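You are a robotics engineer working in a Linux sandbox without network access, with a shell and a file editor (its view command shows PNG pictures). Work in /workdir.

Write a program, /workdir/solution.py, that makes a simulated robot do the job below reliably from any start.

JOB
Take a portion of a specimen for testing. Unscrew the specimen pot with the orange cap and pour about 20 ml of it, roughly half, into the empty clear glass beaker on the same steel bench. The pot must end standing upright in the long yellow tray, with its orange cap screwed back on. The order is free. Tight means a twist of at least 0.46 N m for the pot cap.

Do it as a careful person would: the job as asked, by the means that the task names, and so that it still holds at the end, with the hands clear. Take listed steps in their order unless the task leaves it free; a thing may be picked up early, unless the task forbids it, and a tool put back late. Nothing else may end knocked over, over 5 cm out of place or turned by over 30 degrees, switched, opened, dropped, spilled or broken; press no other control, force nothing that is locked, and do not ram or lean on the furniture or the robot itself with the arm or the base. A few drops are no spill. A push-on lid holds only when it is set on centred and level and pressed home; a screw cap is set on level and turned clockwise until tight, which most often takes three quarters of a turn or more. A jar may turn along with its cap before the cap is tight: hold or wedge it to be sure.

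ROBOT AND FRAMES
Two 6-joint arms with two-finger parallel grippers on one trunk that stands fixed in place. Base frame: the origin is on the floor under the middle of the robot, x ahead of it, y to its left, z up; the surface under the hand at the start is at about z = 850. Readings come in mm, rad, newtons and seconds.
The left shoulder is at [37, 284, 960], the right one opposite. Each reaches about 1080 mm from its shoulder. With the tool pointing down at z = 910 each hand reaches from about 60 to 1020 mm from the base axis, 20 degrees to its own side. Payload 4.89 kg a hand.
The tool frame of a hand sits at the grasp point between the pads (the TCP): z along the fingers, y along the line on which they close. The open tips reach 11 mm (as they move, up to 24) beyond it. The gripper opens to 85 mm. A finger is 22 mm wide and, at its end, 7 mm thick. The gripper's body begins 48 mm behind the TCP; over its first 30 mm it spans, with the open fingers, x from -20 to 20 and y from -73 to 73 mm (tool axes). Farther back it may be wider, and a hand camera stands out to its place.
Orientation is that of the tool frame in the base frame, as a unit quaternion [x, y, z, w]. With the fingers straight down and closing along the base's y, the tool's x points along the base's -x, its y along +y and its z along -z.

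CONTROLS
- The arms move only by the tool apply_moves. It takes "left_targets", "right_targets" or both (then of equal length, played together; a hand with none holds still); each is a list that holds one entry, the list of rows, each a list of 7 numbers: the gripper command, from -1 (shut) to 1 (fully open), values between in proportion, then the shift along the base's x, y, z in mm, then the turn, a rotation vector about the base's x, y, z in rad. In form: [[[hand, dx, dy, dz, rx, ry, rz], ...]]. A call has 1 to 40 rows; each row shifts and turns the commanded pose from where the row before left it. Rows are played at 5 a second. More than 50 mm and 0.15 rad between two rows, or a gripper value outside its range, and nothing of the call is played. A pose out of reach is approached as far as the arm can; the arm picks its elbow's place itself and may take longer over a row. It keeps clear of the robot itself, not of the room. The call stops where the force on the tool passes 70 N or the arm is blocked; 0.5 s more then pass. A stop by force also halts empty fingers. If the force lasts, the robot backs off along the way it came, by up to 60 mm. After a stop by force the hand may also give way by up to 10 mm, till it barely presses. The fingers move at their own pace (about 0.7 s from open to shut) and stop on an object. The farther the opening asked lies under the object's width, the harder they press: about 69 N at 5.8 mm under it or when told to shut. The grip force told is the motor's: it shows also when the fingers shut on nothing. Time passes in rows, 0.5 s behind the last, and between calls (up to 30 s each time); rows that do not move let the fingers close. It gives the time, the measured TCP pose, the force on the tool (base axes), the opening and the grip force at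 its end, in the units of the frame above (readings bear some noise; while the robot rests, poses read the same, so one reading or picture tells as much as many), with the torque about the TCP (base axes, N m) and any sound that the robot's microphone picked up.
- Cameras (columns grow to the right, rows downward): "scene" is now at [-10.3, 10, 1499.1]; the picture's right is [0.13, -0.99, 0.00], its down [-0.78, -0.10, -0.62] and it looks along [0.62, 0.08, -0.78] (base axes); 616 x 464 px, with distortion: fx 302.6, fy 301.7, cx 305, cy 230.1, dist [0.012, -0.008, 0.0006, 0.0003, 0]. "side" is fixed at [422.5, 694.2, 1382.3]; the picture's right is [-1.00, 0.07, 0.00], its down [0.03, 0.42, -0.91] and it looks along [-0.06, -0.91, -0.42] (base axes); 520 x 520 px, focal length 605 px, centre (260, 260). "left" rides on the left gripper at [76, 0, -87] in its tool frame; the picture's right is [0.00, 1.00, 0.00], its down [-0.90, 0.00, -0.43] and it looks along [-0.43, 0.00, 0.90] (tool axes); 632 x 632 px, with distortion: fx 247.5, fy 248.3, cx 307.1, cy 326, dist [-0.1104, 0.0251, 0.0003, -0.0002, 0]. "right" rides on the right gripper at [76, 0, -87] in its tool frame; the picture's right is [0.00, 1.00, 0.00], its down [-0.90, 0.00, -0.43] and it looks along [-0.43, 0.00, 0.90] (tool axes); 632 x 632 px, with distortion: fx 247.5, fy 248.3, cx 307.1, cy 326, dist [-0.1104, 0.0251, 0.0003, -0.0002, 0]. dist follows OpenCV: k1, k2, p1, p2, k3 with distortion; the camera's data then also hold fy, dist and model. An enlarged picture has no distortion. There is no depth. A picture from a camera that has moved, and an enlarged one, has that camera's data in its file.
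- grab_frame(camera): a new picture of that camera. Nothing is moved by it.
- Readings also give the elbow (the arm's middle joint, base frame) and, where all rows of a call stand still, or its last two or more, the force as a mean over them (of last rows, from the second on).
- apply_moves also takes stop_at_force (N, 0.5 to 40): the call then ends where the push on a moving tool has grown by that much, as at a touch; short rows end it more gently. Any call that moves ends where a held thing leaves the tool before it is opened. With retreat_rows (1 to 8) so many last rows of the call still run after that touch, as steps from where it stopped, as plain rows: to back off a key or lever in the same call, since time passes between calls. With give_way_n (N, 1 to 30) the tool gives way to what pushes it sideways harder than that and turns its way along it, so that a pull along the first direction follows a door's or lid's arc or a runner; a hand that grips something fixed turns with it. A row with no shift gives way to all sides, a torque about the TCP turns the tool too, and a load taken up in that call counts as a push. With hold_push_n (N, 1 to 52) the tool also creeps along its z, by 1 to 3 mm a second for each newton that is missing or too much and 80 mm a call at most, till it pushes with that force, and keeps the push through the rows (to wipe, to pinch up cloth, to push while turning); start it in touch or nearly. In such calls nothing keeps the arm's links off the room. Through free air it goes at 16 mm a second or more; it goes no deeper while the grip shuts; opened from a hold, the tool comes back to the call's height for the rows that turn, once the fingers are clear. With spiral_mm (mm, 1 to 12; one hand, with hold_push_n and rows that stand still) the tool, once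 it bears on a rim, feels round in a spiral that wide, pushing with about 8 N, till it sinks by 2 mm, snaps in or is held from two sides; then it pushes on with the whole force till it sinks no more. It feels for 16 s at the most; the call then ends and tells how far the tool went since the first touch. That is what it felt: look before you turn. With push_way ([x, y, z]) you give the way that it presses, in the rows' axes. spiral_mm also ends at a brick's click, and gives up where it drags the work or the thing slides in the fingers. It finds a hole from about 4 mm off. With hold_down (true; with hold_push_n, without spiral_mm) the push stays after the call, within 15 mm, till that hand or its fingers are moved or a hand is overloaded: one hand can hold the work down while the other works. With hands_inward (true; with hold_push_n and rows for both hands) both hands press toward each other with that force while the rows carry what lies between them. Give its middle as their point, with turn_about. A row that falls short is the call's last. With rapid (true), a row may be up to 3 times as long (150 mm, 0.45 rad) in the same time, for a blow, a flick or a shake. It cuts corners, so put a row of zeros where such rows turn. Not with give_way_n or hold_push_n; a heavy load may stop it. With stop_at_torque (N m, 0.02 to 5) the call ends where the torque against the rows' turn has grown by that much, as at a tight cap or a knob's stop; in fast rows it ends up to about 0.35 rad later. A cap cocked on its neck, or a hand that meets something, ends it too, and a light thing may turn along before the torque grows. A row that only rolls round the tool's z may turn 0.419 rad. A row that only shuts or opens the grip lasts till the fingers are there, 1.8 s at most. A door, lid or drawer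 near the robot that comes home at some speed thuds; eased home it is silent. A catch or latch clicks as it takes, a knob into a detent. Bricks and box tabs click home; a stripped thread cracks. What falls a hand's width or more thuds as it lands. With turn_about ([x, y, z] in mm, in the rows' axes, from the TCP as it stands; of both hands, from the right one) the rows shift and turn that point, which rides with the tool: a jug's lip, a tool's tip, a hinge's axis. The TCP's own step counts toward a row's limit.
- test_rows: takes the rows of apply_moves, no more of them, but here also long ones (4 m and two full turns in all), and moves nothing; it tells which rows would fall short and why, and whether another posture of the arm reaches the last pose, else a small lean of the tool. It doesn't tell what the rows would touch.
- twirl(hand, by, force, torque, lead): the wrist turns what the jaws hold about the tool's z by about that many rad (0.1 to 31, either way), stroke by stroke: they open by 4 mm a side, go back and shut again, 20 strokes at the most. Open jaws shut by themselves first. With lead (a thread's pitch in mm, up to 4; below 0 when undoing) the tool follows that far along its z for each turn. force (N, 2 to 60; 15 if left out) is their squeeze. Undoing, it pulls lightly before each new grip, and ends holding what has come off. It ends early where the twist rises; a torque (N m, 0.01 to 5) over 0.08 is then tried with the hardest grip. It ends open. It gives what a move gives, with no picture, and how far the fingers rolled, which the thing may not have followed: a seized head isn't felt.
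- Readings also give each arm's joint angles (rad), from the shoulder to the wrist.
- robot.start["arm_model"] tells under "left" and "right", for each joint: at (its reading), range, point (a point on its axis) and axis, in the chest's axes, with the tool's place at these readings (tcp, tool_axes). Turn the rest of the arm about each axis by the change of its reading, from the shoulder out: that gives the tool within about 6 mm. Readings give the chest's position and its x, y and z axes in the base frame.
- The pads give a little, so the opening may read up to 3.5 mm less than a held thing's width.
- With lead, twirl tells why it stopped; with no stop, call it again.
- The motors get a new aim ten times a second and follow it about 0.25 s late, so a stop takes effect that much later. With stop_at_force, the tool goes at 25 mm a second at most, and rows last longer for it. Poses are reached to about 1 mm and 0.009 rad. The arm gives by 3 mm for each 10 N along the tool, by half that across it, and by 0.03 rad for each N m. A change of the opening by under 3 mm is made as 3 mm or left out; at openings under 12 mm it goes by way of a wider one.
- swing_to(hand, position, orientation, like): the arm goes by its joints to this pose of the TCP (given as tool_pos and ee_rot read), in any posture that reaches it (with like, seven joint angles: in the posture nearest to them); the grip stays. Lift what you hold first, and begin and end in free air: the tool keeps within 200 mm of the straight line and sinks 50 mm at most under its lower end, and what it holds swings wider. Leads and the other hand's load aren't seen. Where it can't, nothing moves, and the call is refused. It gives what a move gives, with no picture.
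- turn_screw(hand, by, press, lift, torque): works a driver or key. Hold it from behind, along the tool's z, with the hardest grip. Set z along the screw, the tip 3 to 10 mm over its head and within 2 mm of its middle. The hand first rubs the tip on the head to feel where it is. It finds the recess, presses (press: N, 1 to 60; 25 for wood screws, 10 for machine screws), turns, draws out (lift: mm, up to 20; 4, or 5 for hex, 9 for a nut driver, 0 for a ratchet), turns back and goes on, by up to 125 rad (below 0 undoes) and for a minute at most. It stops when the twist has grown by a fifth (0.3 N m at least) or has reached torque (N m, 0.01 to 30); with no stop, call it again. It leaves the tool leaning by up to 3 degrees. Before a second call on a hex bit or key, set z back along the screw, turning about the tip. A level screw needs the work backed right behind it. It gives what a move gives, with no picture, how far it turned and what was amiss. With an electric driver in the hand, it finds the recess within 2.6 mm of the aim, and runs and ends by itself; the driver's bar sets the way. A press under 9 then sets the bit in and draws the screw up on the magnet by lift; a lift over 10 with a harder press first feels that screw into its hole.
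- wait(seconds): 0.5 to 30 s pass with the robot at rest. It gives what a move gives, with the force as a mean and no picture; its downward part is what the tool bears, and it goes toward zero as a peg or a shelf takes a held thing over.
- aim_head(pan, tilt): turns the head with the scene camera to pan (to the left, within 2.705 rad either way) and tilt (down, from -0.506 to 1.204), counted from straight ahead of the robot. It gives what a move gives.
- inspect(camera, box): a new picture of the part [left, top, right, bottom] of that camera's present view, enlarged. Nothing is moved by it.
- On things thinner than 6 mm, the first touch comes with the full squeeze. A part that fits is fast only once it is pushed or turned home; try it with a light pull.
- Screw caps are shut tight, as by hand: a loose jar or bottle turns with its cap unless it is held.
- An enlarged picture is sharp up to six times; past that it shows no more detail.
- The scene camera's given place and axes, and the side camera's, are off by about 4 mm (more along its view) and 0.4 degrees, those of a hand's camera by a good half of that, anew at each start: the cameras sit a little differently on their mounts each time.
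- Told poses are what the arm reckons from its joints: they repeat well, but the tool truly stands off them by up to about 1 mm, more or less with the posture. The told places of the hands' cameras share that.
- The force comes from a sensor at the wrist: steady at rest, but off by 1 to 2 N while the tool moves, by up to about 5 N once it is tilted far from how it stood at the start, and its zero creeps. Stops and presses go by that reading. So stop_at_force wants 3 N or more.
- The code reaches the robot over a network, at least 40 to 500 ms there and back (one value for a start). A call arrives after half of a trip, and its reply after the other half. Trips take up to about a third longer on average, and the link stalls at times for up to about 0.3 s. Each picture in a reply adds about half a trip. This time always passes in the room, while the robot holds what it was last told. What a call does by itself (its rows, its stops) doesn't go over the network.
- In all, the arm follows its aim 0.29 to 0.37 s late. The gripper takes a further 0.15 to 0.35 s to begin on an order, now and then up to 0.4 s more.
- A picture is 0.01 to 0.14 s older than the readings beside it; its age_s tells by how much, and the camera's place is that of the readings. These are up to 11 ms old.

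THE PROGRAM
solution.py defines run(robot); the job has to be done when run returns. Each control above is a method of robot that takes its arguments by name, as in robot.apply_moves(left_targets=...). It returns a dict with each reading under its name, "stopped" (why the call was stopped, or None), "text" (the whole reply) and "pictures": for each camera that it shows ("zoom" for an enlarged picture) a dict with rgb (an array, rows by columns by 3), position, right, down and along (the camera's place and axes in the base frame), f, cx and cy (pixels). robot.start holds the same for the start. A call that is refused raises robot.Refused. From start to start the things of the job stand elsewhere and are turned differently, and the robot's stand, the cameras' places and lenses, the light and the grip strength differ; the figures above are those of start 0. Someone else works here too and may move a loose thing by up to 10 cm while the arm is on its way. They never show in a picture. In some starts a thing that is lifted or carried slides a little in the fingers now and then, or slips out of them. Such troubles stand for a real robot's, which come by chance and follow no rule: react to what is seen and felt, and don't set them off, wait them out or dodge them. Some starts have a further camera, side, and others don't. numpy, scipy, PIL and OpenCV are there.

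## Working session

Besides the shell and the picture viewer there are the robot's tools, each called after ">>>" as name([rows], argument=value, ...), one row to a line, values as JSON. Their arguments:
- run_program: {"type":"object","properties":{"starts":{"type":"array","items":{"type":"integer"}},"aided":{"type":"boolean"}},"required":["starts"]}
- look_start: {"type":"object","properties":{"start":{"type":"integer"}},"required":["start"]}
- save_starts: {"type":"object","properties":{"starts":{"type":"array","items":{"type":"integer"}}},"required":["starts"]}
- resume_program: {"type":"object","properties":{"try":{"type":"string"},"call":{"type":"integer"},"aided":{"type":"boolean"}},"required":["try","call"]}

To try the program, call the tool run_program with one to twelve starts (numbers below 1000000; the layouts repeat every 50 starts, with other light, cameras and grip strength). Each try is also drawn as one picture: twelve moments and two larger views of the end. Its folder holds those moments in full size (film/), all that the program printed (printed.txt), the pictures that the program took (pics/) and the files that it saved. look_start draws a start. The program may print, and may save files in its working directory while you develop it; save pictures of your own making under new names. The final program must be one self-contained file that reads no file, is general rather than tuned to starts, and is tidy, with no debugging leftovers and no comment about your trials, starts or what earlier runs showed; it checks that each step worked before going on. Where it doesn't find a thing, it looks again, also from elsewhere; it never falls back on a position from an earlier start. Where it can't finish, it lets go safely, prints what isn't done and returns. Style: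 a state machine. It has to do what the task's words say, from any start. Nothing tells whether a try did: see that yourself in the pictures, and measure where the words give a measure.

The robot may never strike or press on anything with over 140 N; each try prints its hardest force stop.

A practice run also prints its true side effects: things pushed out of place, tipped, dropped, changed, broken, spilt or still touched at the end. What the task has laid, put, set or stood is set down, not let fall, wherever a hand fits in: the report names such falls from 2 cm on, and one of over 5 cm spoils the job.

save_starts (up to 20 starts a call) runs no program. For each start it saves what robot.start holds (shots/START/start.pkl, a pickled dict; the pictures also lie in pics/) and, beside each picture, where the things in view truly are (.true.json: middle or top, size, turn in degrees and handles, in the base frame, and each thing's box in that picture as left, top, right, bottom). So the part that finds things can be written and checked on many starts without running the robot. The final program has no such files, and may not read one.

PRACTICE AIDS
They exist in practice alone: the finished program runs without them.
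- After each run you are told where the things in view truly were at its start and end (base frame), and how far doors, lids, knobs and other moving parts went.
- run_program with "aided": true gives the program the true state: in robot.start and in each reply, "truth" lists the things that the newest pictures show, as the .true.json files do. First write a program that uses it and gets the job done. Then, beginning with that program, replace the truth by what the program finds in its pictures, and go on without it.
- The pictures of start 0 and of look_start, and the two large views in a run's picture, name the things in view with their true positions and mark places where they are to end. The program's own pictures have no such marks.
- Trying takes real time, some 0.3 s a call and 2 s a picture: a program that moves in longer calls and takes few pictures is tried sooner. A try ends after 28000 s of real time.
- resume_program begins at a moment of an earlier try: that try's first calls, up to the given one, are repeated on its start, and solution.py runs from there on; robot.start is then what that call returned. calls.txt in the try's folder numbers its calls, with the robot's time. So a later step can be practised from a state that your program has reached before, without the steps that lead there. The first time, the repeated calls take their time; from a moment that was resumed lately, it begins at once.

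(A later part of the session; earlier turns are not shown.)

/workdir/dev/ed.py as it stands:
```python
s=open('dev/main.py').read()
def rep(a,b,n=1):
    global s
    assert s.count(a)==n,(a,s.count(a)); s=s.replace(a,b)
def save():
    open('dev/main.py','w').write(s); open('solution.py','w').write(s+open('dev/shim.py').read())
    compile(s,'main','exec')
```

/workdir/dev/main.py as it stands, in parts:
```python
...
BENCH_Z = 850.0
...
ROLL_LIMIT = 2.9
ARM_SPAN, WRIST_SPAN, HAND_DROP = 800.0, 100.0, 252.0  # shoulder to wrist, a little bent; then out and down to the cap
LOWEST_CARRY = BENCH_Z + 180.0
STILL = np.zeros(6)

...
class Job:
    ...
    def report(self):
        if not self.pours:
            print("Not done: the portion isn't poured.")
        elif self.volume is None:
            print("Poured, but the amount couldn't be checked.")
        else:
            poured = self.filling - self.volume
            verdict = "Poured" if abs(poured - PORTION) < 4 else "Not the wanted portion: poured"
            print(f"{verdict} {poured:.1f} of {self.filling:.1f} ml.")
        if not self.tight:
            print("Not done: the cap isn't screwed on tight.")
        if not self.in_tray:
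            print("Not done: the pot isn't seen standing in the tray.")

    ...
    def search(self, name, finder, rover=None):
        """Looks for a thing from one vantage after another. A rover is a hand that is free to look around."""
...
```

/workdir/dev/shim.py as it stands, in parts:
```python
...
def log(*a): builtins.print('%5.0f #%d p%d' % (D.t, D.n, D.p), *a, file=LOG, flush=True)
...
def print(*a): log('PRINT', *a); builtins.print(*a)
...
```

```bash
cd /workdir && cat > /tmp/e.py <<'EOF'
exec(open('dev/ed.py').read())
rep("""print("Not done: the portion isn't poured.")""","""print("Not done: the full portion isn't poured.")""")
rep("""ARM_SPAN, WRIST_SPAN, HAND_DROP = 800.0, 100.0, 252.0  # shoulder to wrist, a little bent; then out and down to the cap
LOWEST_CARRY = BENCH_Z + 180.0
""","""ARM_SPAN = 800.0  # from the shoulder to the wrist, with the elbow still a little bent
WRIST_SPAN, HAND_DROP = 100.0, 252.0  # from there out and down to the held cap
LOWEST_CARRY = BENCH_Z + 180.0  # With its cap this high, the pot passes over the beaker.
""")
save()
EOF
python3 /tmp/e.py; awk 'length>120{print FILENAME": "FNR}' dev/main.py; python3 -m pyflakes dev/main.py 2>&1 | head; python3 - <<'EOF'
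import re
s=open('/workdir/dev/main.py').read()
names=set(re.findall(r'^\s*def (\w+)',s,re.M))|set(re.findall(r'\b([A-Z][A-Z_]{2,})\b',s))
print([n for n in names if len(re.findall(r'\b'+n+r'\b',s))<2])
EOF
grep -n "#" dev/main.py | grep -v "# ---" | cut -c1-150
```

```text
python3.13: No module named pyflakes
['BORDER_REPLICATE', 'CHAIN_APPROX_NONE', 'INTER_LINEAR', 'LINE_AA', 'MORPH_CLOSE', '__mul__', 'TM_CCOEFF_NORMED', 'RETR_EXTERNAL', 'FILLED']
15:PORTION = 20.0  # ml
16:TIGHT = 0.7  # N m; well over what counts as tight
18:# Sizes of the things. Heights on the pot count from its foot.
23:PRINT_LOW, PRINT_HIGH = 19.5, 47.5  # the label's printed part, clear of its edges
241:        self.state = np.zeros(5)  # shift along x, y, z, then lean about y and spin about z in degrees
341:    if level < eye:  # Seen from above, the liquid's outline is its far edge.
348:POT_VOLUMES = np.cumsum(np.pi * POT_BORE ** 2) * 1e-4  # ml up to each slice
349:LIP_HEAD = 1.2  # The flow ends with the liquid this far above the lip.
386:    if wide:  # The bench shows through the beaker, while a round dish differs from what lies around it.
416:        area = max(drawn.sum(), 255 * cv2.contourArea(outline))  # What lies outside the picture counts too.
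433:CAP_IN_HAND = Pose([0, 0, 10.5], np.diag([-1, 1, -1]))  # fingers down; the camera is behind the cap's yaw
434:POT_IN_HAND = Pose([29.5, 0, 0], [[0, 0, -1], [0, 1, 0], [1, 0, 0]])  # fingers level; the camera is below
435:FINGER_CORNER = (11.0, 0.0, 23.0)  # the lowest point of the holder's fingers while it pours, in its tool frame
438:ARM_SPAN = 800.0  # from the shoulder to the wrist, with the elbow still a little bent
439:WRIST_SPAN, HAND_DROP = 100.0, 252.0  # from there out and down to the held cap
440:LOWEST_CARRY = BENCH_Z + 180.0  # With its cap this high, the pot passes over the beaker.
571:STATION = np.array([390.0, 0.0, 1140.0])  # the pot's foot while both hands work on it, well above the bench
572:STANDOFF = 80.0  # how far short of the station the empty holder waits
574:LIP = np.array([17.0, 0.0, POT_HEIGHT])  # in the pot's frame
575:LIP_BEYOND, RIM_CLEARANCE = 6.0, 7.0  # past the beaker's middle; over its rim
588:        self.label = None  # its bearing in the cap's frame, while the capper carries the pot
590:        self.filling = self.volume = None  # ml in the pot at first, and when last read
637:        if np.abs(equations @ solution - seen).max() > 1.5:  # The pot was moved meanwhile.
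680:            self.filling = self.volume = volume or 2 * PORTION  # The portion is roughly half.
706:        holder.look()  # This reads its pose afresh, which the capper has bent a little.
743:        if np.linalg.norm(before.turn_to(holder.load)) > np.radians(1.5):  # It slid, so it fell short of its tilt.
774:        if not ran_free and self.screwed < 3.0:  # Too early for tight: it is cocked.
801:        self.in_tray = self.cap_off  # For a pot with no cap to be seen by, the touch has to do.
```

>>> run_program(starts=[52,55,56,58,59,60,63,64,66,67])

```text
start 52: the program ran to its end; ended at 265 s after 232 calls; force stops 0; side effects: none; picture: runs/021_start52/film.png
truly, at the start (base frame, mm): specimen pot middle [495.0, 100.0, 884.0], turned 90.0 degrees; lab beaker middle [388.0, -204.0, 897.0], turned 95.0 degrees; drip tray top [605.0, 57.0, 854.0], turned 104.0 degrees; pot cap middle [475.0, 280.0, 915.0], turned 90.0 degrees; pot cap middle [495.0, 100.0, 915.0], turned 90.0 degrees; wire loop middle [631.0, -128.0, 960.0], turned 90.0 degrees; wire loop middle [631.0, -172.0, 960.0], turned 90.0 degrees; specimen pot middle [475.0, 280.0, 884.0], turned 90.0 degrees; tube cap middle [653.0, 416.0, 948.0], turned -66.0 degrees; tube cap middle [617.0, 452.0, 948.0], turned -99.0 degrees; tube cap middle [617.0, 488.0, 948.0], turned -110.0 degrees; petri dish lid middle [635.0, 265.0, 861.0], turned -65.0 degrees; incubator switch middle [700.0, -400.0, 1111.0], turned to 0.0 degrees (shut 0.0, open 90.0); chocolate agar dish middle [635.0, 265.0, 857.0], turned -65.0 degrees; sample tube middle [653.0, 416.0, 903.0], turned -66.0 degrees; tube cap middle [653.0, 488.0, 948.0], turned -77.0 degrees
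truly, at the end (base frame, mm): specimen pot middle [605.0, 60.0, 888.0], turned -107.0 degrees; lab beaker middle [388.0, -204.0, 897.0], turned 95.0 degrees; drip tray top [605.0, 57.0, 854.0], turned 104.0 degrees; incubator switch middle [700.0, -400.0, 1111.0], turned to 0.0 degrees (shut 0.0, open 90.0); pot cap middle [475.0, 280.0, 915.0], turned 90.0 degrees; tube cap middle [617.0, 452.0, 948.0], turned -99.0 degrees; specimen pot middle [475.0, 280.0, 884.0], turned 90.0 degrees; incubator door middle [642.0, -495.0, 981.0], turned to 0.0 degrees (shut 0.0, open 110.0); tube cap middle [617.0, 488.0, 948.0], turned -110.0 degrees; tube cap middle [653.0, 416.0, 948.0], turned -66.0 degrees; tube cap middle [653.0, 488.0, 948.0], turned -77.0 degrees; sample tube middle [617.0, 452.0, 903.0], turned -99.0 degrees; tube cap middle [653.0, 524.0, 948.0], turned -88.0 degrees; sample tube middle [617.0, 488.0, 903.0], turned -110.0 degrees; sample tube middle [653.0, 416.0, 903.0], turned -66.0 degrees; wire loop middle [631.0, -172.0, 960.0], turned 90.0 degrees
truly, parts that move: incubator switch turns from 0 (shut) to 90 (open) degrees: 0 at the start, 0 to 0 on the way, 0 at the end; incubator door turns from 0 (shut) to 110 (open) degrees: 0 at the start, 0 to 0 on the way, 0 at the end; steriliser switch turns from 0 (shut) to 90 (open) degrees: 0 at the start, 0 to 0 on the way, 0 at the end; block heater switch turns from 0 (shut) to 90 (open) degrees: 0 at the start, 0 to 0 on the way, 0 at the end
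Poured 21.1 of 37.9 ml.

start 55: the program ran to its end; ended at 290 s after 218 calls; force stops 0; side effects: none; picture: runs/021_start55/film.png
truly, at the start (base frame, mm): specimen pot middle [495.0, 50.0, 884.0], turned 90.0 degrees; lab beaker middle [365.0, 18.0, 897.0], turned -35.0 degrees; drip tray top [636.0, 11.0, 854.0], turned 90.0 degrees; tube cap middle [617.0, 402.0, 948.0], turned -99.0 degrees; wire loop middle [631.0, -178.0, 960.0], turned 90.0 degrees; tube cap middle [653.0, 366.0, 948.0], turned -66.0 degrees; wire loop middle [631.0, -222.0, 960.0], turned 90.0 degrees; tube cap middle [617.0, 438.0, 948.0], turned -110.0 degrees; tube cap middle [653.0, 438.0, 948.0], turned -77.0 degrees; pot cap middle [475.0, 230.0, 915.0], turned 90.0 degrees; tube cap middle [653.0, 474.0, 948.0], turned -88.0 degrees; sample tube middle [617.0, 402.0, 903.0], turned -99.0 degrees; sample tube middle [653.0, 366.0, 903.0], turned -66.0 degrees; sample tube middle [617.0, 438.0, 903.0], turned -110.0 degrees; specimen pot middle [475.0, 230.0, 884.0], turned 90.0 degrees; loop stand middle [625.0, -200.0, 872.0], turned -90.0 degrees
truly, at the end (base frame, mm): specimen pot middle [638.0, 16.0, 888.0], turned 83.0 degrees; lab beaker middle [365.0, 18.0, 897.0], turned -35.0 degrees; drip tray top [636.0, 11.0, 854.0], turned 90.0 degrees; incubator switch middle [700.0, -450.0, 1111.0], turned to 0.0 degrees (shut 0.0, open 90.0); pot cap middle [475.0, 230.0, 915.0], turned 90.0 degrees; tube cap middle [617.0, 402.0, 948.0], turned -99.0 degrees; tube cap middle [617.0, 438.0, 948.0], turned -110.0 degrees; tube cap middle [653.0, 366.0, 948.0], turned -66.0 degrees; specimen pot middle [475.0, 230.0, 884.0], turned 90.0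 degrees; tube cap middle [653.0, 438.0, 948.0], turned -77.0 degrees; incubator door middle [642.0, -546.0, 981.0], turned to 0.0 degrees (shut 0.0, open 110.0); tube cap middle [653.0, 474.0, 948.0], turned -88.0 degrees; sample tube middle [617.0, 402.0, 903.0], turned -99.0 degrees; sample tube middle [617.0, 438.0, 903.0], turned -110.0 degrees; wire loop middle [631.0, -222.0, 960.0], turned 90.0 degrees; sample tube middle [653.0, 366.0, 903.0], turned -66.0 degrees
truly, parts that move: incubator switch turns from 0 (shut) to 90 (open) degrees: 0 at the start, 0 to 0 on the way, 0 at the end; incubator door turns from 0 (shut) to 110 (open) degrees: 0 at the start, 0 to 0 on the way, 0 at the end; steriliser switch turns from 0 (shut) to 90 (open) degrees: 0 at the start, 0 to 0 on the way, 0 at the end; block heater switch turns from 0 (shut) to 90 (open) degrees: 0 at the start, 0 to 0 on the way, 0 at the end
Poured 19.6 of 37.9 ml.

start 56: the program ran to its end; ended at 388 s after 224 calls; force stops 0; side effects: none; picture: runs/021_start56/film.png
truly, at the start (base frame, mm): specimen pot middle [445.0, 100.0, 884.0], turned 90.0 degrees; lab beaker middle [418.0, -80.0, 897.0], turned -83.0 degrees; drip tray top [526.0, 39.0, 854.0], turned 0.0 degrees; incubator switch middle [650.0, -400.0, 1111.0], turned to 0.0 degrees (shut 0.0, open 90.0); wire loop middle [581.0, -172.0, 960.0], turned 90.0 degrees; wire loop middle [581.0, -128.0, 960.0], turned 90.0 degrees; pot cap middle [425.0, 280.0, 915.0], turned 90.0 degrees; tube cap middle [567.0, 452.0, 948.0], turned -99.0 degrees; tube cap middle [603.0, 416.0, 948.0], turned -66.0 degrees; loop stand middle [575.0, -150.0, 872.0], turned -90.0 degrees; tube cap middle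 [567.0, 488.0, 948.0], turned -110.0 degrees; specimen pot middle [425.0, 280.0, 884.0], turned 90.0 degrees; tube cap middle [603.0, 488.0, 948.0], turned -77.0 degrees; incubator door middle [592.0, -496.0, 981.0], turned to 0.0 degrees (shut 0.0, open 110.0); sample tube middle [567.0, 452.0, 903.0], turned -99.0 degrees; sample tube middle [603.0, 416.0, 903.0], turned -66.0 degrees
truly, at the end (base frame, mm): specimen pot middle [535.0, 38.0, 888.0], turned -99.0 degrees; lab beaker middle [418.0, -80.0, 897.0], turned -83.0 degrees; drip tray top [526.0, 39.0, 854.0], turned 0.0 degrees; incubator switch middle [650.0, -400.0, 1111.0], turned to 0.0 degrees (shut 0.0, open 90.0); pot cap middle [425.0, 280.0, 915.0], turned 90.0 degrees; tube cap middle [567.0, 452.0, 948.0], turned -99.0 degrees; incubator door middle [592.0, -496.0, 981.0], turned to 0.0 degrees (shut 0.0, open 110.0); tube cap middle [567.0, 488.0, 948.0], turned -110.0 degrees; tube cap middle [603.0, 416.0, 948.0], turned -66.0 degrees; specimen pot middle [425.0, 280.0, 884.0], turned 90.0 degrees; tube cap middle [603.0, 488.0, 948.0], turned -77.0 degrees; tube cap middle [603.0, 524.0, 948.0], turned -88.0 degrees; sample tube middle [567.0, 452.0, 903.0], turned -99.0 degrees; sample tube middle [567.0, 488.0, 903.0], turned -110.0 degrees; sample tube middle [603.0, 416.0, 903.0], turned -66.0 degrees; wire loop middle [581.0, -172.0, 960.0], turned 90.0 degrees
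truly, parts that move: incubator switch turns from 0 (shut) to 90 (open) degrees: 0 at the start, 0 to 0 on the way, 0 at the end; incubator door turns from 0 (shut) to 110 (open) degrees: 0 at the start, 0 to 0 on the way, 0 at the end; steriliser switch turns from 0 (shut) to 90 (open) degrees: 0 at the start, 0 to 0 on the way, 0 at the end; block heater switch turns from 0 (shut) to 90 (open) degrees: 0 at the start, 0 to 0 on the way, 0 at the end
Poured 18.8 of 37.8 ml.

start 58: the program ran to its end; ended at 253 s after 221 calls; force stops 0; side effects: none; picture: runs/021_start58/film.png
truly, at the start (base frame, mm): specimen pot middle [495.0, 100.0, 884.0], turned 90.0 degrees; lab beaker middle [529.0, -81.0, 897.0], turned -46.0 degrees; drip tray top [630.0, 40.0, 854.0], turned 90.0 degrees; wire loop middle [631.0, -172.0, 960.0], turned 90.0 degrees; wire loop middle [631.0, -128.0, 960.0], turned 90.0 degrees; pot cap middle [475.0, 280.0, 915.0], turned 90.0 degrees; pot cap middle [495.0, 100.0, 915.0], turned 90.0 degrees; incubator switch middle [700.0, -400.0, 1111.0], turned to 0.0 degrees (shut 0.0, open 90.0); specimen pot middle [475.0, 280.0, 884.0], turned 90.0 degrees; loop stand middle [625.0, -150.0, 872.0], turned -90.0 degrees; tube cap middle [653.0, 416.0, 948.0], turned -66.0 degrees; tube cap middle [617.0, 452.0, 948.0], turned -99.0 degrees; petri dish lid middle [635.0, 265.0, 861.0], turned -65.0 degrees
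truly, at the end (base frame, mm): specimen pot middle [630.0, 45.0, 888.0], turned -105.0 degrees; lab beaker middle [529.0, -81.0, 897.0], turned -46.0 degrees; drip tray top [630.0, 40.0, 854.0], turned 90.0 degrees; incubator switch middle [700.0, -400.0, 1111.0], turned to 0.0 degrees (shut 0.0, open 90.0); pot cap middle [475.0, 280.0, 915.0], turned 90.0 degrees; tube cap middle [617.0, 452.0, 948.0], turned -99.0 degrees; specimen pot middle [475.0, 280.0, 884.0], turned 90.0 degrees; incubator door middle [642.0, -496.0, 981.0], turned to 0.0 degrees (shut 0.0, open 110.0); tube cap middle [617.0, 488.0, 948.0], turned -110.0 degrees; tube cap middle [653.0, 416.0, 948.0], turned -66.0 degrees; tube cap middle [653.0, 488.0, 948.0], turned -77.0 degrees; sample tube middle [617.0, 452.0, 903.0], turned -99.0 degrees; tube cap middle [653.0, 524.0, 948.0], turned -88.0 degrees; sample tube middle [617.0, 488.0, 903.0], turned -110.0 degrees; sample tube middle [653.0, 416.0, 903.0], turned -66.0 degrees; wire loop middle [631.0, -172.0, 960.0], turned 90.0 degrees
truly, parts that move: incubator switch turns from 0 (shut) to 90 (open) degrees: 0 at the start, 0 to 0 on the way, 0 at the end; incubator door turns from 0 (shut) to 110 (open) degrees: 0 at the start, 0 to 0 on the way, 0 at the end; steriliser switch turns from 0 (shut) to 90 (open) degrees: 0 at the start, 0 to 0 on the way, 0 at the end; block heater switch turns from 0 (shut) to 90 (open) degrees: 0 at the start, 0 to 0 on the way, 0 at the end
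Poured 19.5 of 37.9 ml.

start 59: the program ran to its end; ended at 249 s after 221 calls; force stops 0; side effects: none; picture: runs/021_start59/film.png
truly, at the start (base frame, mm): specimen pot middle [445.0, 50.0, 884.0], turned 90.0 degrees; lab beaker middle [414.0, -337.0, 897.0], turned -171.0 degrees; drip tray top [567.0, -12.0, 854.0], turned -89.0 degrees; incubator switch middle [650.0, -450.0, 1111.0], turned to 0.0 degrees (shut 0.0, open 90.0); pot cap middle [445.0, 50.0, 915.0], turned 90.0 degrees; pot cap middle [425.0, 230.0, 915.0], turned 90.0 degrees; wire loop middle [581.0, -222.0, 960.0], turned 90.0 degrees; wire loop middle [581.0, -178.0, 960.0], turned 90.0 degrees; specimen pot middle [425.0, 230.0, 884.0], turned 90.0 degrees; incubator door middle [592.0, -546.0, 981.0], turned to 0.0 degrees (shut 0.0, open 110.0); tube cap middle [603.0, 366.0, 948.0], turned -66.0 degrees; petri dish lid middle [585.0, 215.0, 861.0], turned -65.0 degrees; yellow drip tray middle [567.0, -11.0, 871.0], turned -89.0 degrees; loop stand middle [575.0, -200.0, 872.0], turned -90.0 degrees; chocolate agar dish middle [585.0, 215.0, 857.0], turned -65.0 degrees; tube cap middle [567.0, 402.0, 948.0], turned -99.0 degrees
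truly, at the end (base frame, mm): specimen pot middle [566.0, -20.0, 888.0], turned -107.0 degrees; lab beaker middle [414.0, -337.0, 897.0], turned -171.0 degrees; drip tray top [567.0, -12.0, 854.0], turned -89.0 degrees; incubator switch middle [650.0, -450.0, 1111.0], turned to 0.0 degrees (shut 0.0, open 90.0); tube cap middle [567.0, 402.0, 948.0], turned -99.0 degrees; tube cap middle [567.0, 438.0, 948.0], turned -110.0 degrees; pot cap middle [425.0, 230.0, 915.0], turned 90.0 degrees; tube cap middle [603.0, 366.0, 948.0], turned -66.0 degrees; tube cap middle [603.0, 438.0, 948.0], turned -77.0 degrees; incubator door middle [592.0, -546.0, 981.0], turned to 0.0 degrees (shut 0.0, open 110.0); tube cap middle [603.0, 474.0, 948.0], turned -88.0 degrees; sample tube middle [567.0, 402.0, 903.0], turned -99.0 degrees; wire loop middle [581.0, -222.0, 960.0], turned 90.0 degrees; specimen pot middle [425.0, 230.0, 884.0], turned 90.0 degrees; sample tube middle [567.0, 438.0, 903.0], turned -110.0 degrees; sample tube middle [603.0, 366.0, 903.0], turned -66.0 degrees
truly, parts that move: incubator switch turns from 0 (shut) to 90 (open) degrees: 0 at the start, 0 to 0 on the way, 0 at the end; incubator door turns from 0 (shut) to 110 (open) degrees: 0 at the start, 0 to 0 on the way, 0 at the end; steriliser switch turns from 0 (shut) to 90 (open) degrees: 0 at the start, 0 to 0 on the way, 0 at the end; block heater switch turns from 0 (shut) to 90 (open) degrees: 0 at the start, 0 to 0 on the way, 0 at the end
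Poured 18.3 of 38.0 ml.

start 60: the program ran to its end; ended at 296 s after 219 calls; force stops 0; side effects: none; picture: runs/021_start60/film.png
truly, at the start (base frame, mm): specimen pot middle [445.0, 50.0, 884.0], turned 90.0 degrees; lab beaker middle [295.0, -276.0, 897.0], turned 173.0 degrees; drip tray top [603.0, -4.0, 854.0], turned -108.0 degrees; pot cap middle [425.0, 230.0, 915.0], turned 90.0 degrees; wire loop middle [581.0, -178.0, 960.0], turned 90.0 degrees; wire loop middle [581.0, -222.0, 960.0], turned 90.0 degrees; pot cap middle [445.0, 50.0, 915.0], turned 90.0 degrees; specimen pot middle [425.0, 230.0, 884.0], turned 90.0 degrees; incubator switch middle [650.0, -450.0, 1111.0], turned to -0.0 degrees (shut 0.0, open 90.0); tube cap middle [603.0, 366.0, 948.0], turned -66.0 degrees; tube cap middle [567.0, 402.0, 948.0], turned -99.0 degrees; loop stand middle [575.0, -200.0, 872.0], turned -90.0 degrees; tube cap middle [567.0, 438.0, 948.0], turned -110.0 degrees; petri dish lid middle [585.0, 215.0, 861.0], turned -65.0 degrees; tube cap middle [603.0, 438.0, 948.0], turned -77.0 degrees; sample tube middle [603.0, 366.0, 903.0], turned -66.0 degrees
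truly, at the end (base frame, mm): specimen pot middle [601.0, -12.0, 888.0], turned -101.0 degrees; lab beaker middle [295.0, -276.0, 897.0], turned 173.0 degrees; drip tray top [603.0, -4.0, 854.0], turned -108.0 degrees; incubator switch middle [650.0, -450.0, 1111.0], turned to -0.0 degrees (shut 0.0, open 90.0); tube cap middle [567.0, 402.0, 948.0], turned -99.0 degrees; tube cap middle [567.0, 438.0, 948.0], turned -110.0 degrees; pot cap middle [425.0, 230.0, 915.0], turned 90.0 degrees; tube cap middle [603.0, 366.0, 948.0], turned -66.0 degrees; tube cap middle [603.0, 438.0, 948.0], turned -77.0 degrees; incubator door middle [592.0, -546.0, 981.0], turned to 0.0 degrees (shut 0.0, open 110.0); tube cap middle [603.0, 474.0, 948.0], turned -88.0 degrees; sample tube middle [567.0, 402.0, 903.0], turned -99.0 degrees; wire loop middle [581.0, -222.0, 960.0], turned 90.0 degrees; specimen pot middle [425.0, 230.0, 884.0], turned 90.0 degrees; sample tube middle [567.0, 438.0, 903.0], turned -110.0 degrees; sample tube middle [603.0, 366.0, 903.0], turned -66.0 degrees
truly, parts that move: incubator switch turns from 0 (shut) to 90 (open) degrees: -0 at the start, -0 to -0 on the way, -0 at the end; incubator door turns from 0 (shut) to 110 (open) degrees: 0 at the start, 0 to 0 on the way, 0 at the end; steriliser switch turns from 0 (shut) to 90 (open) degrees: 0 at the start, 0 to 0 on the way, 0 at the end; block heater switch turns from 0 (shut) to 90 (open) degrees: 0 at the start, 0 to 0 on the way, 0 at the end
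Poured 19.6 of 38.0 ml.

start 63: the program ran to its end; ended at 361 s after 221 calls; force stops 0; side effects: none; picture: runs/021_start63/film.png
truly, at the start (base frame, mm): specimen pot middle [395.0, 100.0, 884.0], turned 90.0 degrees; lab beaker middle [422.0, -277.0, 897.0], turned -55.0 degrees; drip tray top [474.0, 26.0, 854.0], turned -3.0 degrees; pot cap middle [375.0, 280.0, 915.0], turned 90.0 degrees; wire loop middle [531.0, -128.0, 960.0], turned 90.0 degrees; pot cap middle [395.0, 100.0, 915.0], turned 90.0 degrees; wire loop middle [531.0, -172.0, 960.0], turned 90.0 degrees; incubator switch middle [600.0, -400.0, 1111.0], turned to 0.0 degrees (shut 0.0, open 90.0); specimen pot middle [375.0, 280.0, 884.0], turned 90.0 degrees; tube cap middle [553.0, 416.0, 948.0], turned -66.0 degrees; tube cap middle [517.0, 452.0, 948.0], turned -99.0 degrees; petri dish lid middle [535.0, 265.0, 861.0], turned -65.0 degrees; loop stand middle [525.0, -150.0, 872.0], turned -90.0 degrees; chocolate agar dish middle [535.0, 265.0, 857.0], turned -65.0 degrees; tube cap middle [517.0, 488.0, 948.0], turned -110.0 degrees; block heater switch middle [672.0, 286.0, 911.0], turned to 0.0 degrees (shut 0.0, open 90.0)
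truly, at the end (base frame, mm): specimen pot middle [482.0, 25.0, 888.0], turned -98.0 degrees; lab beaker middle [422.0, -277.0, 897.0], turned -55.0 degrees; drip tray top [474.0, 26.0, 854.0], turned -3.0 degrees; incubator switch middle [600.0, -400.0, 1111.0], turned to 0.0 degrees (shut 0.0, open 90.0); incubator door middle [542.0, -496.0, 981.0], turned to 0.0 degrees (shut 0.0, open 110.0); tube cap middle [517.0, 452.0, 948.0], turned -99.0 degrees; pot cap middle [375.0, 280.0, 915.0], turned 90.0 degrees; tube cap middle [517.0, 488.0, 948.0], turned -110.0 degrees; tube cap middle [553.0, 416.0, 948.0], turned -66.0 degrees; tube cap middle [553.0, 488.0, 948.0], turned -77.0 degrees; tube cap middle [553.0, 524.0, 948.0], turned -88.0 degrees; specimen pot middle [375.0, 280.0, 884.0], turned 90.0 degrees; sample tube middle [517.0, 452.0, 903.0], turned -99.0 degrees; sample tube middle [517.0, 488.0, 903.0], turned -110.0 degrees; sample tube middle [553.0, 416.0, 903.0], turned -66.0 degrees; wire loop middle [531.0, -172.0, 960.0], turned 90.0 degrees
truly, parts that move: incubator switch turns from 0 (shut) to 90 (open) degrees: 0 at the start, 0 to 0 on the way, 0 at the end; block heater switch turns from 0 (shut) to 90 (open) degrees: 0 at the start, 0 to 0 on the way, 0 at the end; incubator door turns from 0 (shut) to 110 (open) degrees: 0 at the start, 0 to 0 on the way, 0 at the end; steriliser switch turns from 0 (shut) to 90 (open) degrees: 0 at the start, 0 to 0 on the way, 0 at the end
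Poured 20.3 of 37.9 ml.

start 64: the program ran to its end; ended at 352 s after 225 calls; force stops 0; side effects: none; picture: runs/021_start64/film.png
truly, at the start (base frame, mm): specimen pot middle [445.0, 100.0, 884.0], turned 90.0 degrees; lab beaker middle [299.0, -90.0, 897.0], turned 81.0 degrees; drip tray top [544.0, -3.0, 854.0], turned 12.0 degrees; wire loop middle [581.0, -128.0, 960.0], turned 90.0 degrees; wire loop middle [581.0, -172.0, 960.0], turned 90.0 degrees; pot cap middle [425.0, 280.0, 915.0], turned 90.0 degrees; pot cap middle [445.0, 100.0, 915.0], turned 90.0 degrees; loop stand middle [575.0, -150.0, 872.0], turned -90.0 degrees; yellow drip tray middle [543.0, -3.0, 871.0], turned 12.0 degrees; tube cap middle [603.0, 416.0, 948.0], turned -66.0 degrees; tube cap middle [567.0, 452.0, 948.0], turned -99.0 degrees; incubator switch middle [650.0, -400.0, 1111.0], turned to 0.0 degrees (shut 0.0, open 90.0); specimen pot middle [425.0, 280.0, 884.0], turned 90.0 degrees; tube cap middle [567.0, 488.0, 948.0], turned -110.0 degrees; tube cap middle [603.0, 488.0, 948.0], turned -77.0 degrees; sample tube middle [603.0, 416.0, 903.0], turned -66.0 degrees
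truly, at the end (base frame, mm): specimen pot middle [554.0, -1.0, 888.0], turned -107.0 degrees; lab beaker middle [299.0, -90.0, 897.0], turned 81.0 degrees; drip tray top [544.0, -3.0, 854.0], turned 12.0 degrees; incubator switch middle [650.0, -400.0, 1111.0], turned to 0.0 degrees (shut 0.0, open 90.0); pot cap middle [425.0, 280.0, 915.0], turned 90.0 degrees; tube cap middle [567.0, 452.0, 948.0], turned -99.0 degrees; incubator door middle [592.0, -496.0, 981.0], turned to 0.0 degrees (shut 0.0, open 110.0); tube cap middle [567.0, 488.0, 948.0], turned -110.0 degrees; tube cap middle [603.0, 416.0, 948.0], turned -66.0 degrees; specimen pot middle [425.0, 280.0, 884.0], turned 90.0 degrees; tube cap middle [603.0, 488.0, 948.0], turned -77.0 degrees; tube cap middle [603.0, 524.0, 948.0], turned -88.0 degrees; sample tube middle [567.0, 452.0, 903.0], turned -99.0 degrees; sample tube middle [567.0, 488.0, 903.0], turned -110.0 degrees; sample tube middle [603.0, 416.0, 903.0], turned -66.0 degrees; wire loop middle [581.0, -172.0, 960.0], turned 90.0 degrees
truly, parts that move: incubator switch turns from 0 (shut) to 90 (open) degrees: 0 at the start, 0 to 0 on the way, 0 at the end; incubator door turns from 0 (shut) to 110 (open) degrees: 0 at the start, 0 to 0 on the way, 0 at the end; steriliser switch turns from 0 (shut) to 90 (open) degrees: 0 at the start, 0 to 0 on the way, 0 at the end; block heater switch turns from 0 (shut) to 90 (open) degrees: 0 at the start, 0 to 0 on the way, 0 at the end
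Poured 18.3 of 38.2 ml.

start 66: the program ran to its end; ended at 264 s after 221 calls; force stops 0; side effects: none; picture: runs/021_start66/film.png
truly, at the start (base frame, mm): specimen pot middle [495.0, 50.0, 884.0], turned 90.0 degrees; lab beaker middle [489.0, -312.0, 897.0], turned 64.0 degrees; drip tray top [630.0, -10.0, 854.0], turned 90.0 degrees; pot cap middle [475.0, 230.0, 915.0], turned 90.0 degrees; pot cap middle [495.0, 50.0, 915.0], turned 90.0 degrees; wire loop middle [631.0, -178.0, 960.0], turned 90.0 degrees; wire loop middle [631.0, -222.0, 960.0], turned 90.0 degrees; specimen pot middle [475.0, 230.0, 884.0], turned 90.0 degrees; incubator switch middle [700.0, -450.0, 1111.0], turned to 0.0 degrees (shut 0.0, open 90.0); loop stand middle [625.0, -200.0, 872.0], turned -90.0 degrees; tube cap middle [653.0, 366.0, 948.0], turned -66.0 degrees; tube cap middle [617.0, 402.0, 948.0], turned -99.0 degrees; petri dish lid middle [635.0, 215.0, 861.0], turned -65.0 degrees; chocolate agar dish middle [635.0, 215.0, 857.0], turned -65.0 degrees; tube cap middle [617.0, 438.0, 948.0], turned -110.0 degrees; yellow drip tray middle [630.0, -12.0, 871.0], turned 90.0 degrees
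truly, at the end (base frame, mm): specimen pot middle [629.0, -6.0, 888.0], turned -96.0 degrees; lab beaker middle [489.0, -312.0, 897.0], turned 64.0 degrees; drip tray top [630.0, -10.0, 854.0], turned 90.0 degrees; incubator switch middle [700.0, -450.0, 1111.0], turned to 0.0 degrees (shut 0.0, open 90.0); pot cap middle [475.0, 230.0, 915.0], turned 90.0 degrees; tube cap middle [617.0, 402.0, 948.0], turned -99.0 degrees; tube cap middle [617.0, 438.0, 948.0], turned -110.0 degrees; tube cap middle [653.0, 366.0, 948.0], turned -66.0 degrees; specimen pot middle [475.0, 230.0, 884.0], turned 90.0 degrees; tube cap middle [653.0, 438.0, 948.0], turned -77.0 degrees; incubator door middle [642.0, -546.0, 981.0], turned to 0.0 degrees (shut 0.0, open 110.0); tube cap middle [653.0, 474.0, 948.0], turned -88.0 degrees; sample tube middle [617.0, 402.0, 903.0], turned -99.0 degrees; wire loop middle [631.0, -222.0, 960.0], turned 90.0 degrees; sample tube middle [617.0, 438.0, 903.0], turned -110.0 degrees; wire loop middle [631.0, -178.0, 960.0], turned 90.0 degrees
truly, parts that move: incubator switch turns from 0 (shut) to 90 (open) degrees: 0 at the start, 0 to 0 on the way, 0 at the end; incubator door turns from 0 (shut) to 110 (open) degrees: 0 at the start, 0 to 0 on the way, 0 at the end; steriliser switch turns from 0 (shut) to 90 (open) degrees: 0 at the start, 0 to 0 on the way, 0 at the end; block heater switch turns from 0 (shut) to 90 (open) degrees: 0 at the start, 0 to 0 on the way, 0 at the end
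Poured 19.7 of 37.7 ml.

start 67: the program ran to its end; ended at 308 s after 218 calls; force stops 0; side effects: none; picture: runs/021_start67/film.png
truly, at the start (base frame, mm): specimen pot middle [445.0, 150.0, 884.0], turned 90.0 degrees; lab beaker middle [386.0, 57.0, 897.0], turned 150.0 degrees; drip tray top [580.0, 90.0, 854.0], turned 90.0 degrees; pot cap middle [425.0, 330.0, 915.0], turned 90.0 degrees; wire loop middle [581.0, -78.0, 960.0], turned 90.0 degrees; tube cap middle [603.0, 466.0, 948.0], turned -66.0 degrees; wire loop middle [581.0, -122.0, 960.0], turned 90.0 degrees; tube cap middle [567.0, 502.0, 948.0], turned -99.0 degrees; pot cap middle [445.0, 150.0, 915.0], turned 90.0 degrees; specimen pot middle [425.0, 330.0, 884.0], turned 90.0 degrees; tube cap middle [567.0, 538.0, 948.0], turned -110.0 degrees; tube cap middle [603.0, 538.0, 948.0], turned -77.0 degrees; sample tube middle [603.0, 466.0, 903.0], turned -66.0 degrees; petri dish lid middle [585.0, 315.0, 861.0], turned -65.0 degrees; sample tube middle [567.0, 502.0, 903.0], turned -99.0 degrees; tube cap middle [603.0, 574.0, 948.0], turned -88.0 degrees
truly, at the end (base frame, mm): specimen pot middle [582.0, 97.0, 888.0], turned 83.0 degrees; lab beaker middle [386.0, 57.0, 897.0], turned 150.0 degrees; drip tray top [580.0, 90.0, 854.0], turned 90.0 degrees; incubator switch middle [650.0, -350.0, 1111.0], turned to 0.0 degrees (shut 0.0, open 90.0); pot cap middle [425.0, 330.0, 915.0], turned 90.0 degrees; incubator door middle [592.0, -445.0, 981.0], turned to 0.0 degrees (shut 0.0, open 110.0); specimen pot middle [425.0, 330.0, 884.0], turned 90.0 degrees; tube cap middle [567.0, 502.0, 948.0], turned -99.0 degrees; tube cap middle [603.0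, 466.0, 948.0], turned -66.0 degrees; tube cap middle [567.0, 538.0, 948.0], turned -110.0 degrees; tube cap middle [603.0, 538.0, 948.0], turned -77.0 degrees; sample tube middle [567.0, 502.0, 903.0], turned -99.0 degrees; tube cap middle [603.0, 574.0, 948.0], turned -88.0 degrees; sample tube middle [603.0, 466.0, 903.0], turned -66.0 degrees; sample tube middle [567.0, 538.0, 903.0], turned -110.0 degrees; petri dish lid middle [585.0, 315.0, 861.0], turned -65.0 degrees
truly, parts that move: incubator switch turns from 0 (shut) to 90 (open) degrees: 0 at the start, 0 to 0 on the way, 0 at the end; incubator door turns from 0 (shut) to 110 (open) degrees: 0 at the start, 0 to 0 on the way, 0 at the end; steriliser switch turns from 0 (shut) to 90 (open) degrees: 0 at the start, 0 to 0 on the way, 0 at the end; block heater switch turns from 0 (shut) to 90 (open) degrees: 0 at the start, 0 to 0 on the way, 0 at the end
Poured 21.0 of 38.0 ml.
```

```bash
cd /workdir; python3 - <<'EOF'
import glob,re
for r in sorted(glob.glob('runs/021_*')):
    t=open(r+'/log.txt').read()
    st=[m[:4] for m in re.findall(r'p\d+ ([A-Z_]{3,})',t)]
    tw=re.findall(r'twist (-?[\d.]+)',t)
    tr=re.findall(r'track \[(.*?)\] ([\d.]+)',t)
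    bk=re.findall(r'match_beaker.* ([\d.]+) *\n',t)
    print(r[5:], len(st), 'spiral' if 'sank' in t or 'felt' in t else '', 'tw',tw[-1], 'mintrack',min(x[1] for x in tr), 'last',tr[-1][0], 'bk',bk[3:], 'lv',re.findall(r'liquid_level -> (\S+)',t), 'none' if 'None\n' in t else '', 'sound' if re.search(r"\['",t) else '')
EOF
```

```text
021_start52 19 spiral tw 0.79 mintrack 0.88 last -3.   0.3  3.  -4.2 -8.5 bk ['0.56', '0.52', '0.51'] lv ['48.42', '48.74', '23.51', '24.47']  
021_start55 18 spiral tw 0.74 mintrack 0.96 last  0.2 -0.   0.2 -0.1 -0.1 bk ['0.89', '0.51'] lv ['48.59', '48.70', '25.91', '25.96']  
021_start56 18  tw 0.78 mintrack 0.90 last  0.1 -0.   0.1 -0.1 -0.2 bk ['0.66', '0.44'] lv ['48.66', '48.28', '27.00', '26.32']  
021_start58 18  tw 0.72 mintrack 0.88 last -0.2  0.1  0.6 -0.7 -5.4 bk ['0.67', '0.53'] lv ['48.66', '48.52', '25.90', '26.11']  
021_start59 18  tw 0.80 mintrack 0.92 last  -3.9   0.2   1.   -4.  -10.7 bk ['0.66', '0.51'] lv ['48.75', '48.71', '27.60', '27.53']  
021_start60 18  tw 0.73 mintrack 0.94 last  0.1  0.   0.  -0.  -0.2 bk ['0.84', '0.65'] lv ['48.52', '48.94', '25.93', '26.18']  
021_start63 18 spiral tw 0.80 mintrack 0.92 last  0.1  0.   0.   0.  -0.2 bk ['0.50', '0.51'] lv ['48.36', '48.90', '24.99', '25.05']  
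021_start64 18 spiral tw 0.72 mintrack 0.90 last  1.6  0.1  2.8 -2.  -8.2 bk ['0.66', '0.56'] lv ['48.89', '49.01', '28.10', '27.53']  
021_start66 18  tw 0.81 mintrack 0.91 last  0.1 -0.1  0.1 -0.  -0.1 bk ['0.52', '0.44'] lv ['48.48', '48.34', '25.40', '25.58']  
021_start67 18  tw 0.80 mintrack 0.93 last  0.2  0.   0.2 -0.1  0.2 bk ['0.78', '0.54'] lv ['48.71', '48.70', '23.87', '24.60']  
```

```bash
cd /workdir && cp dev/main.py solution.py && cp dev/main.py dev/main_v021.py && grep -n "open(\|truth\|import " solution.py
```

```text
8:from collections import Counter
10:import cv2
11:import numpy as np
12:from scipy.optimize import least_squares, minimize
13:from scipy.spatial.transform import Rotation
```

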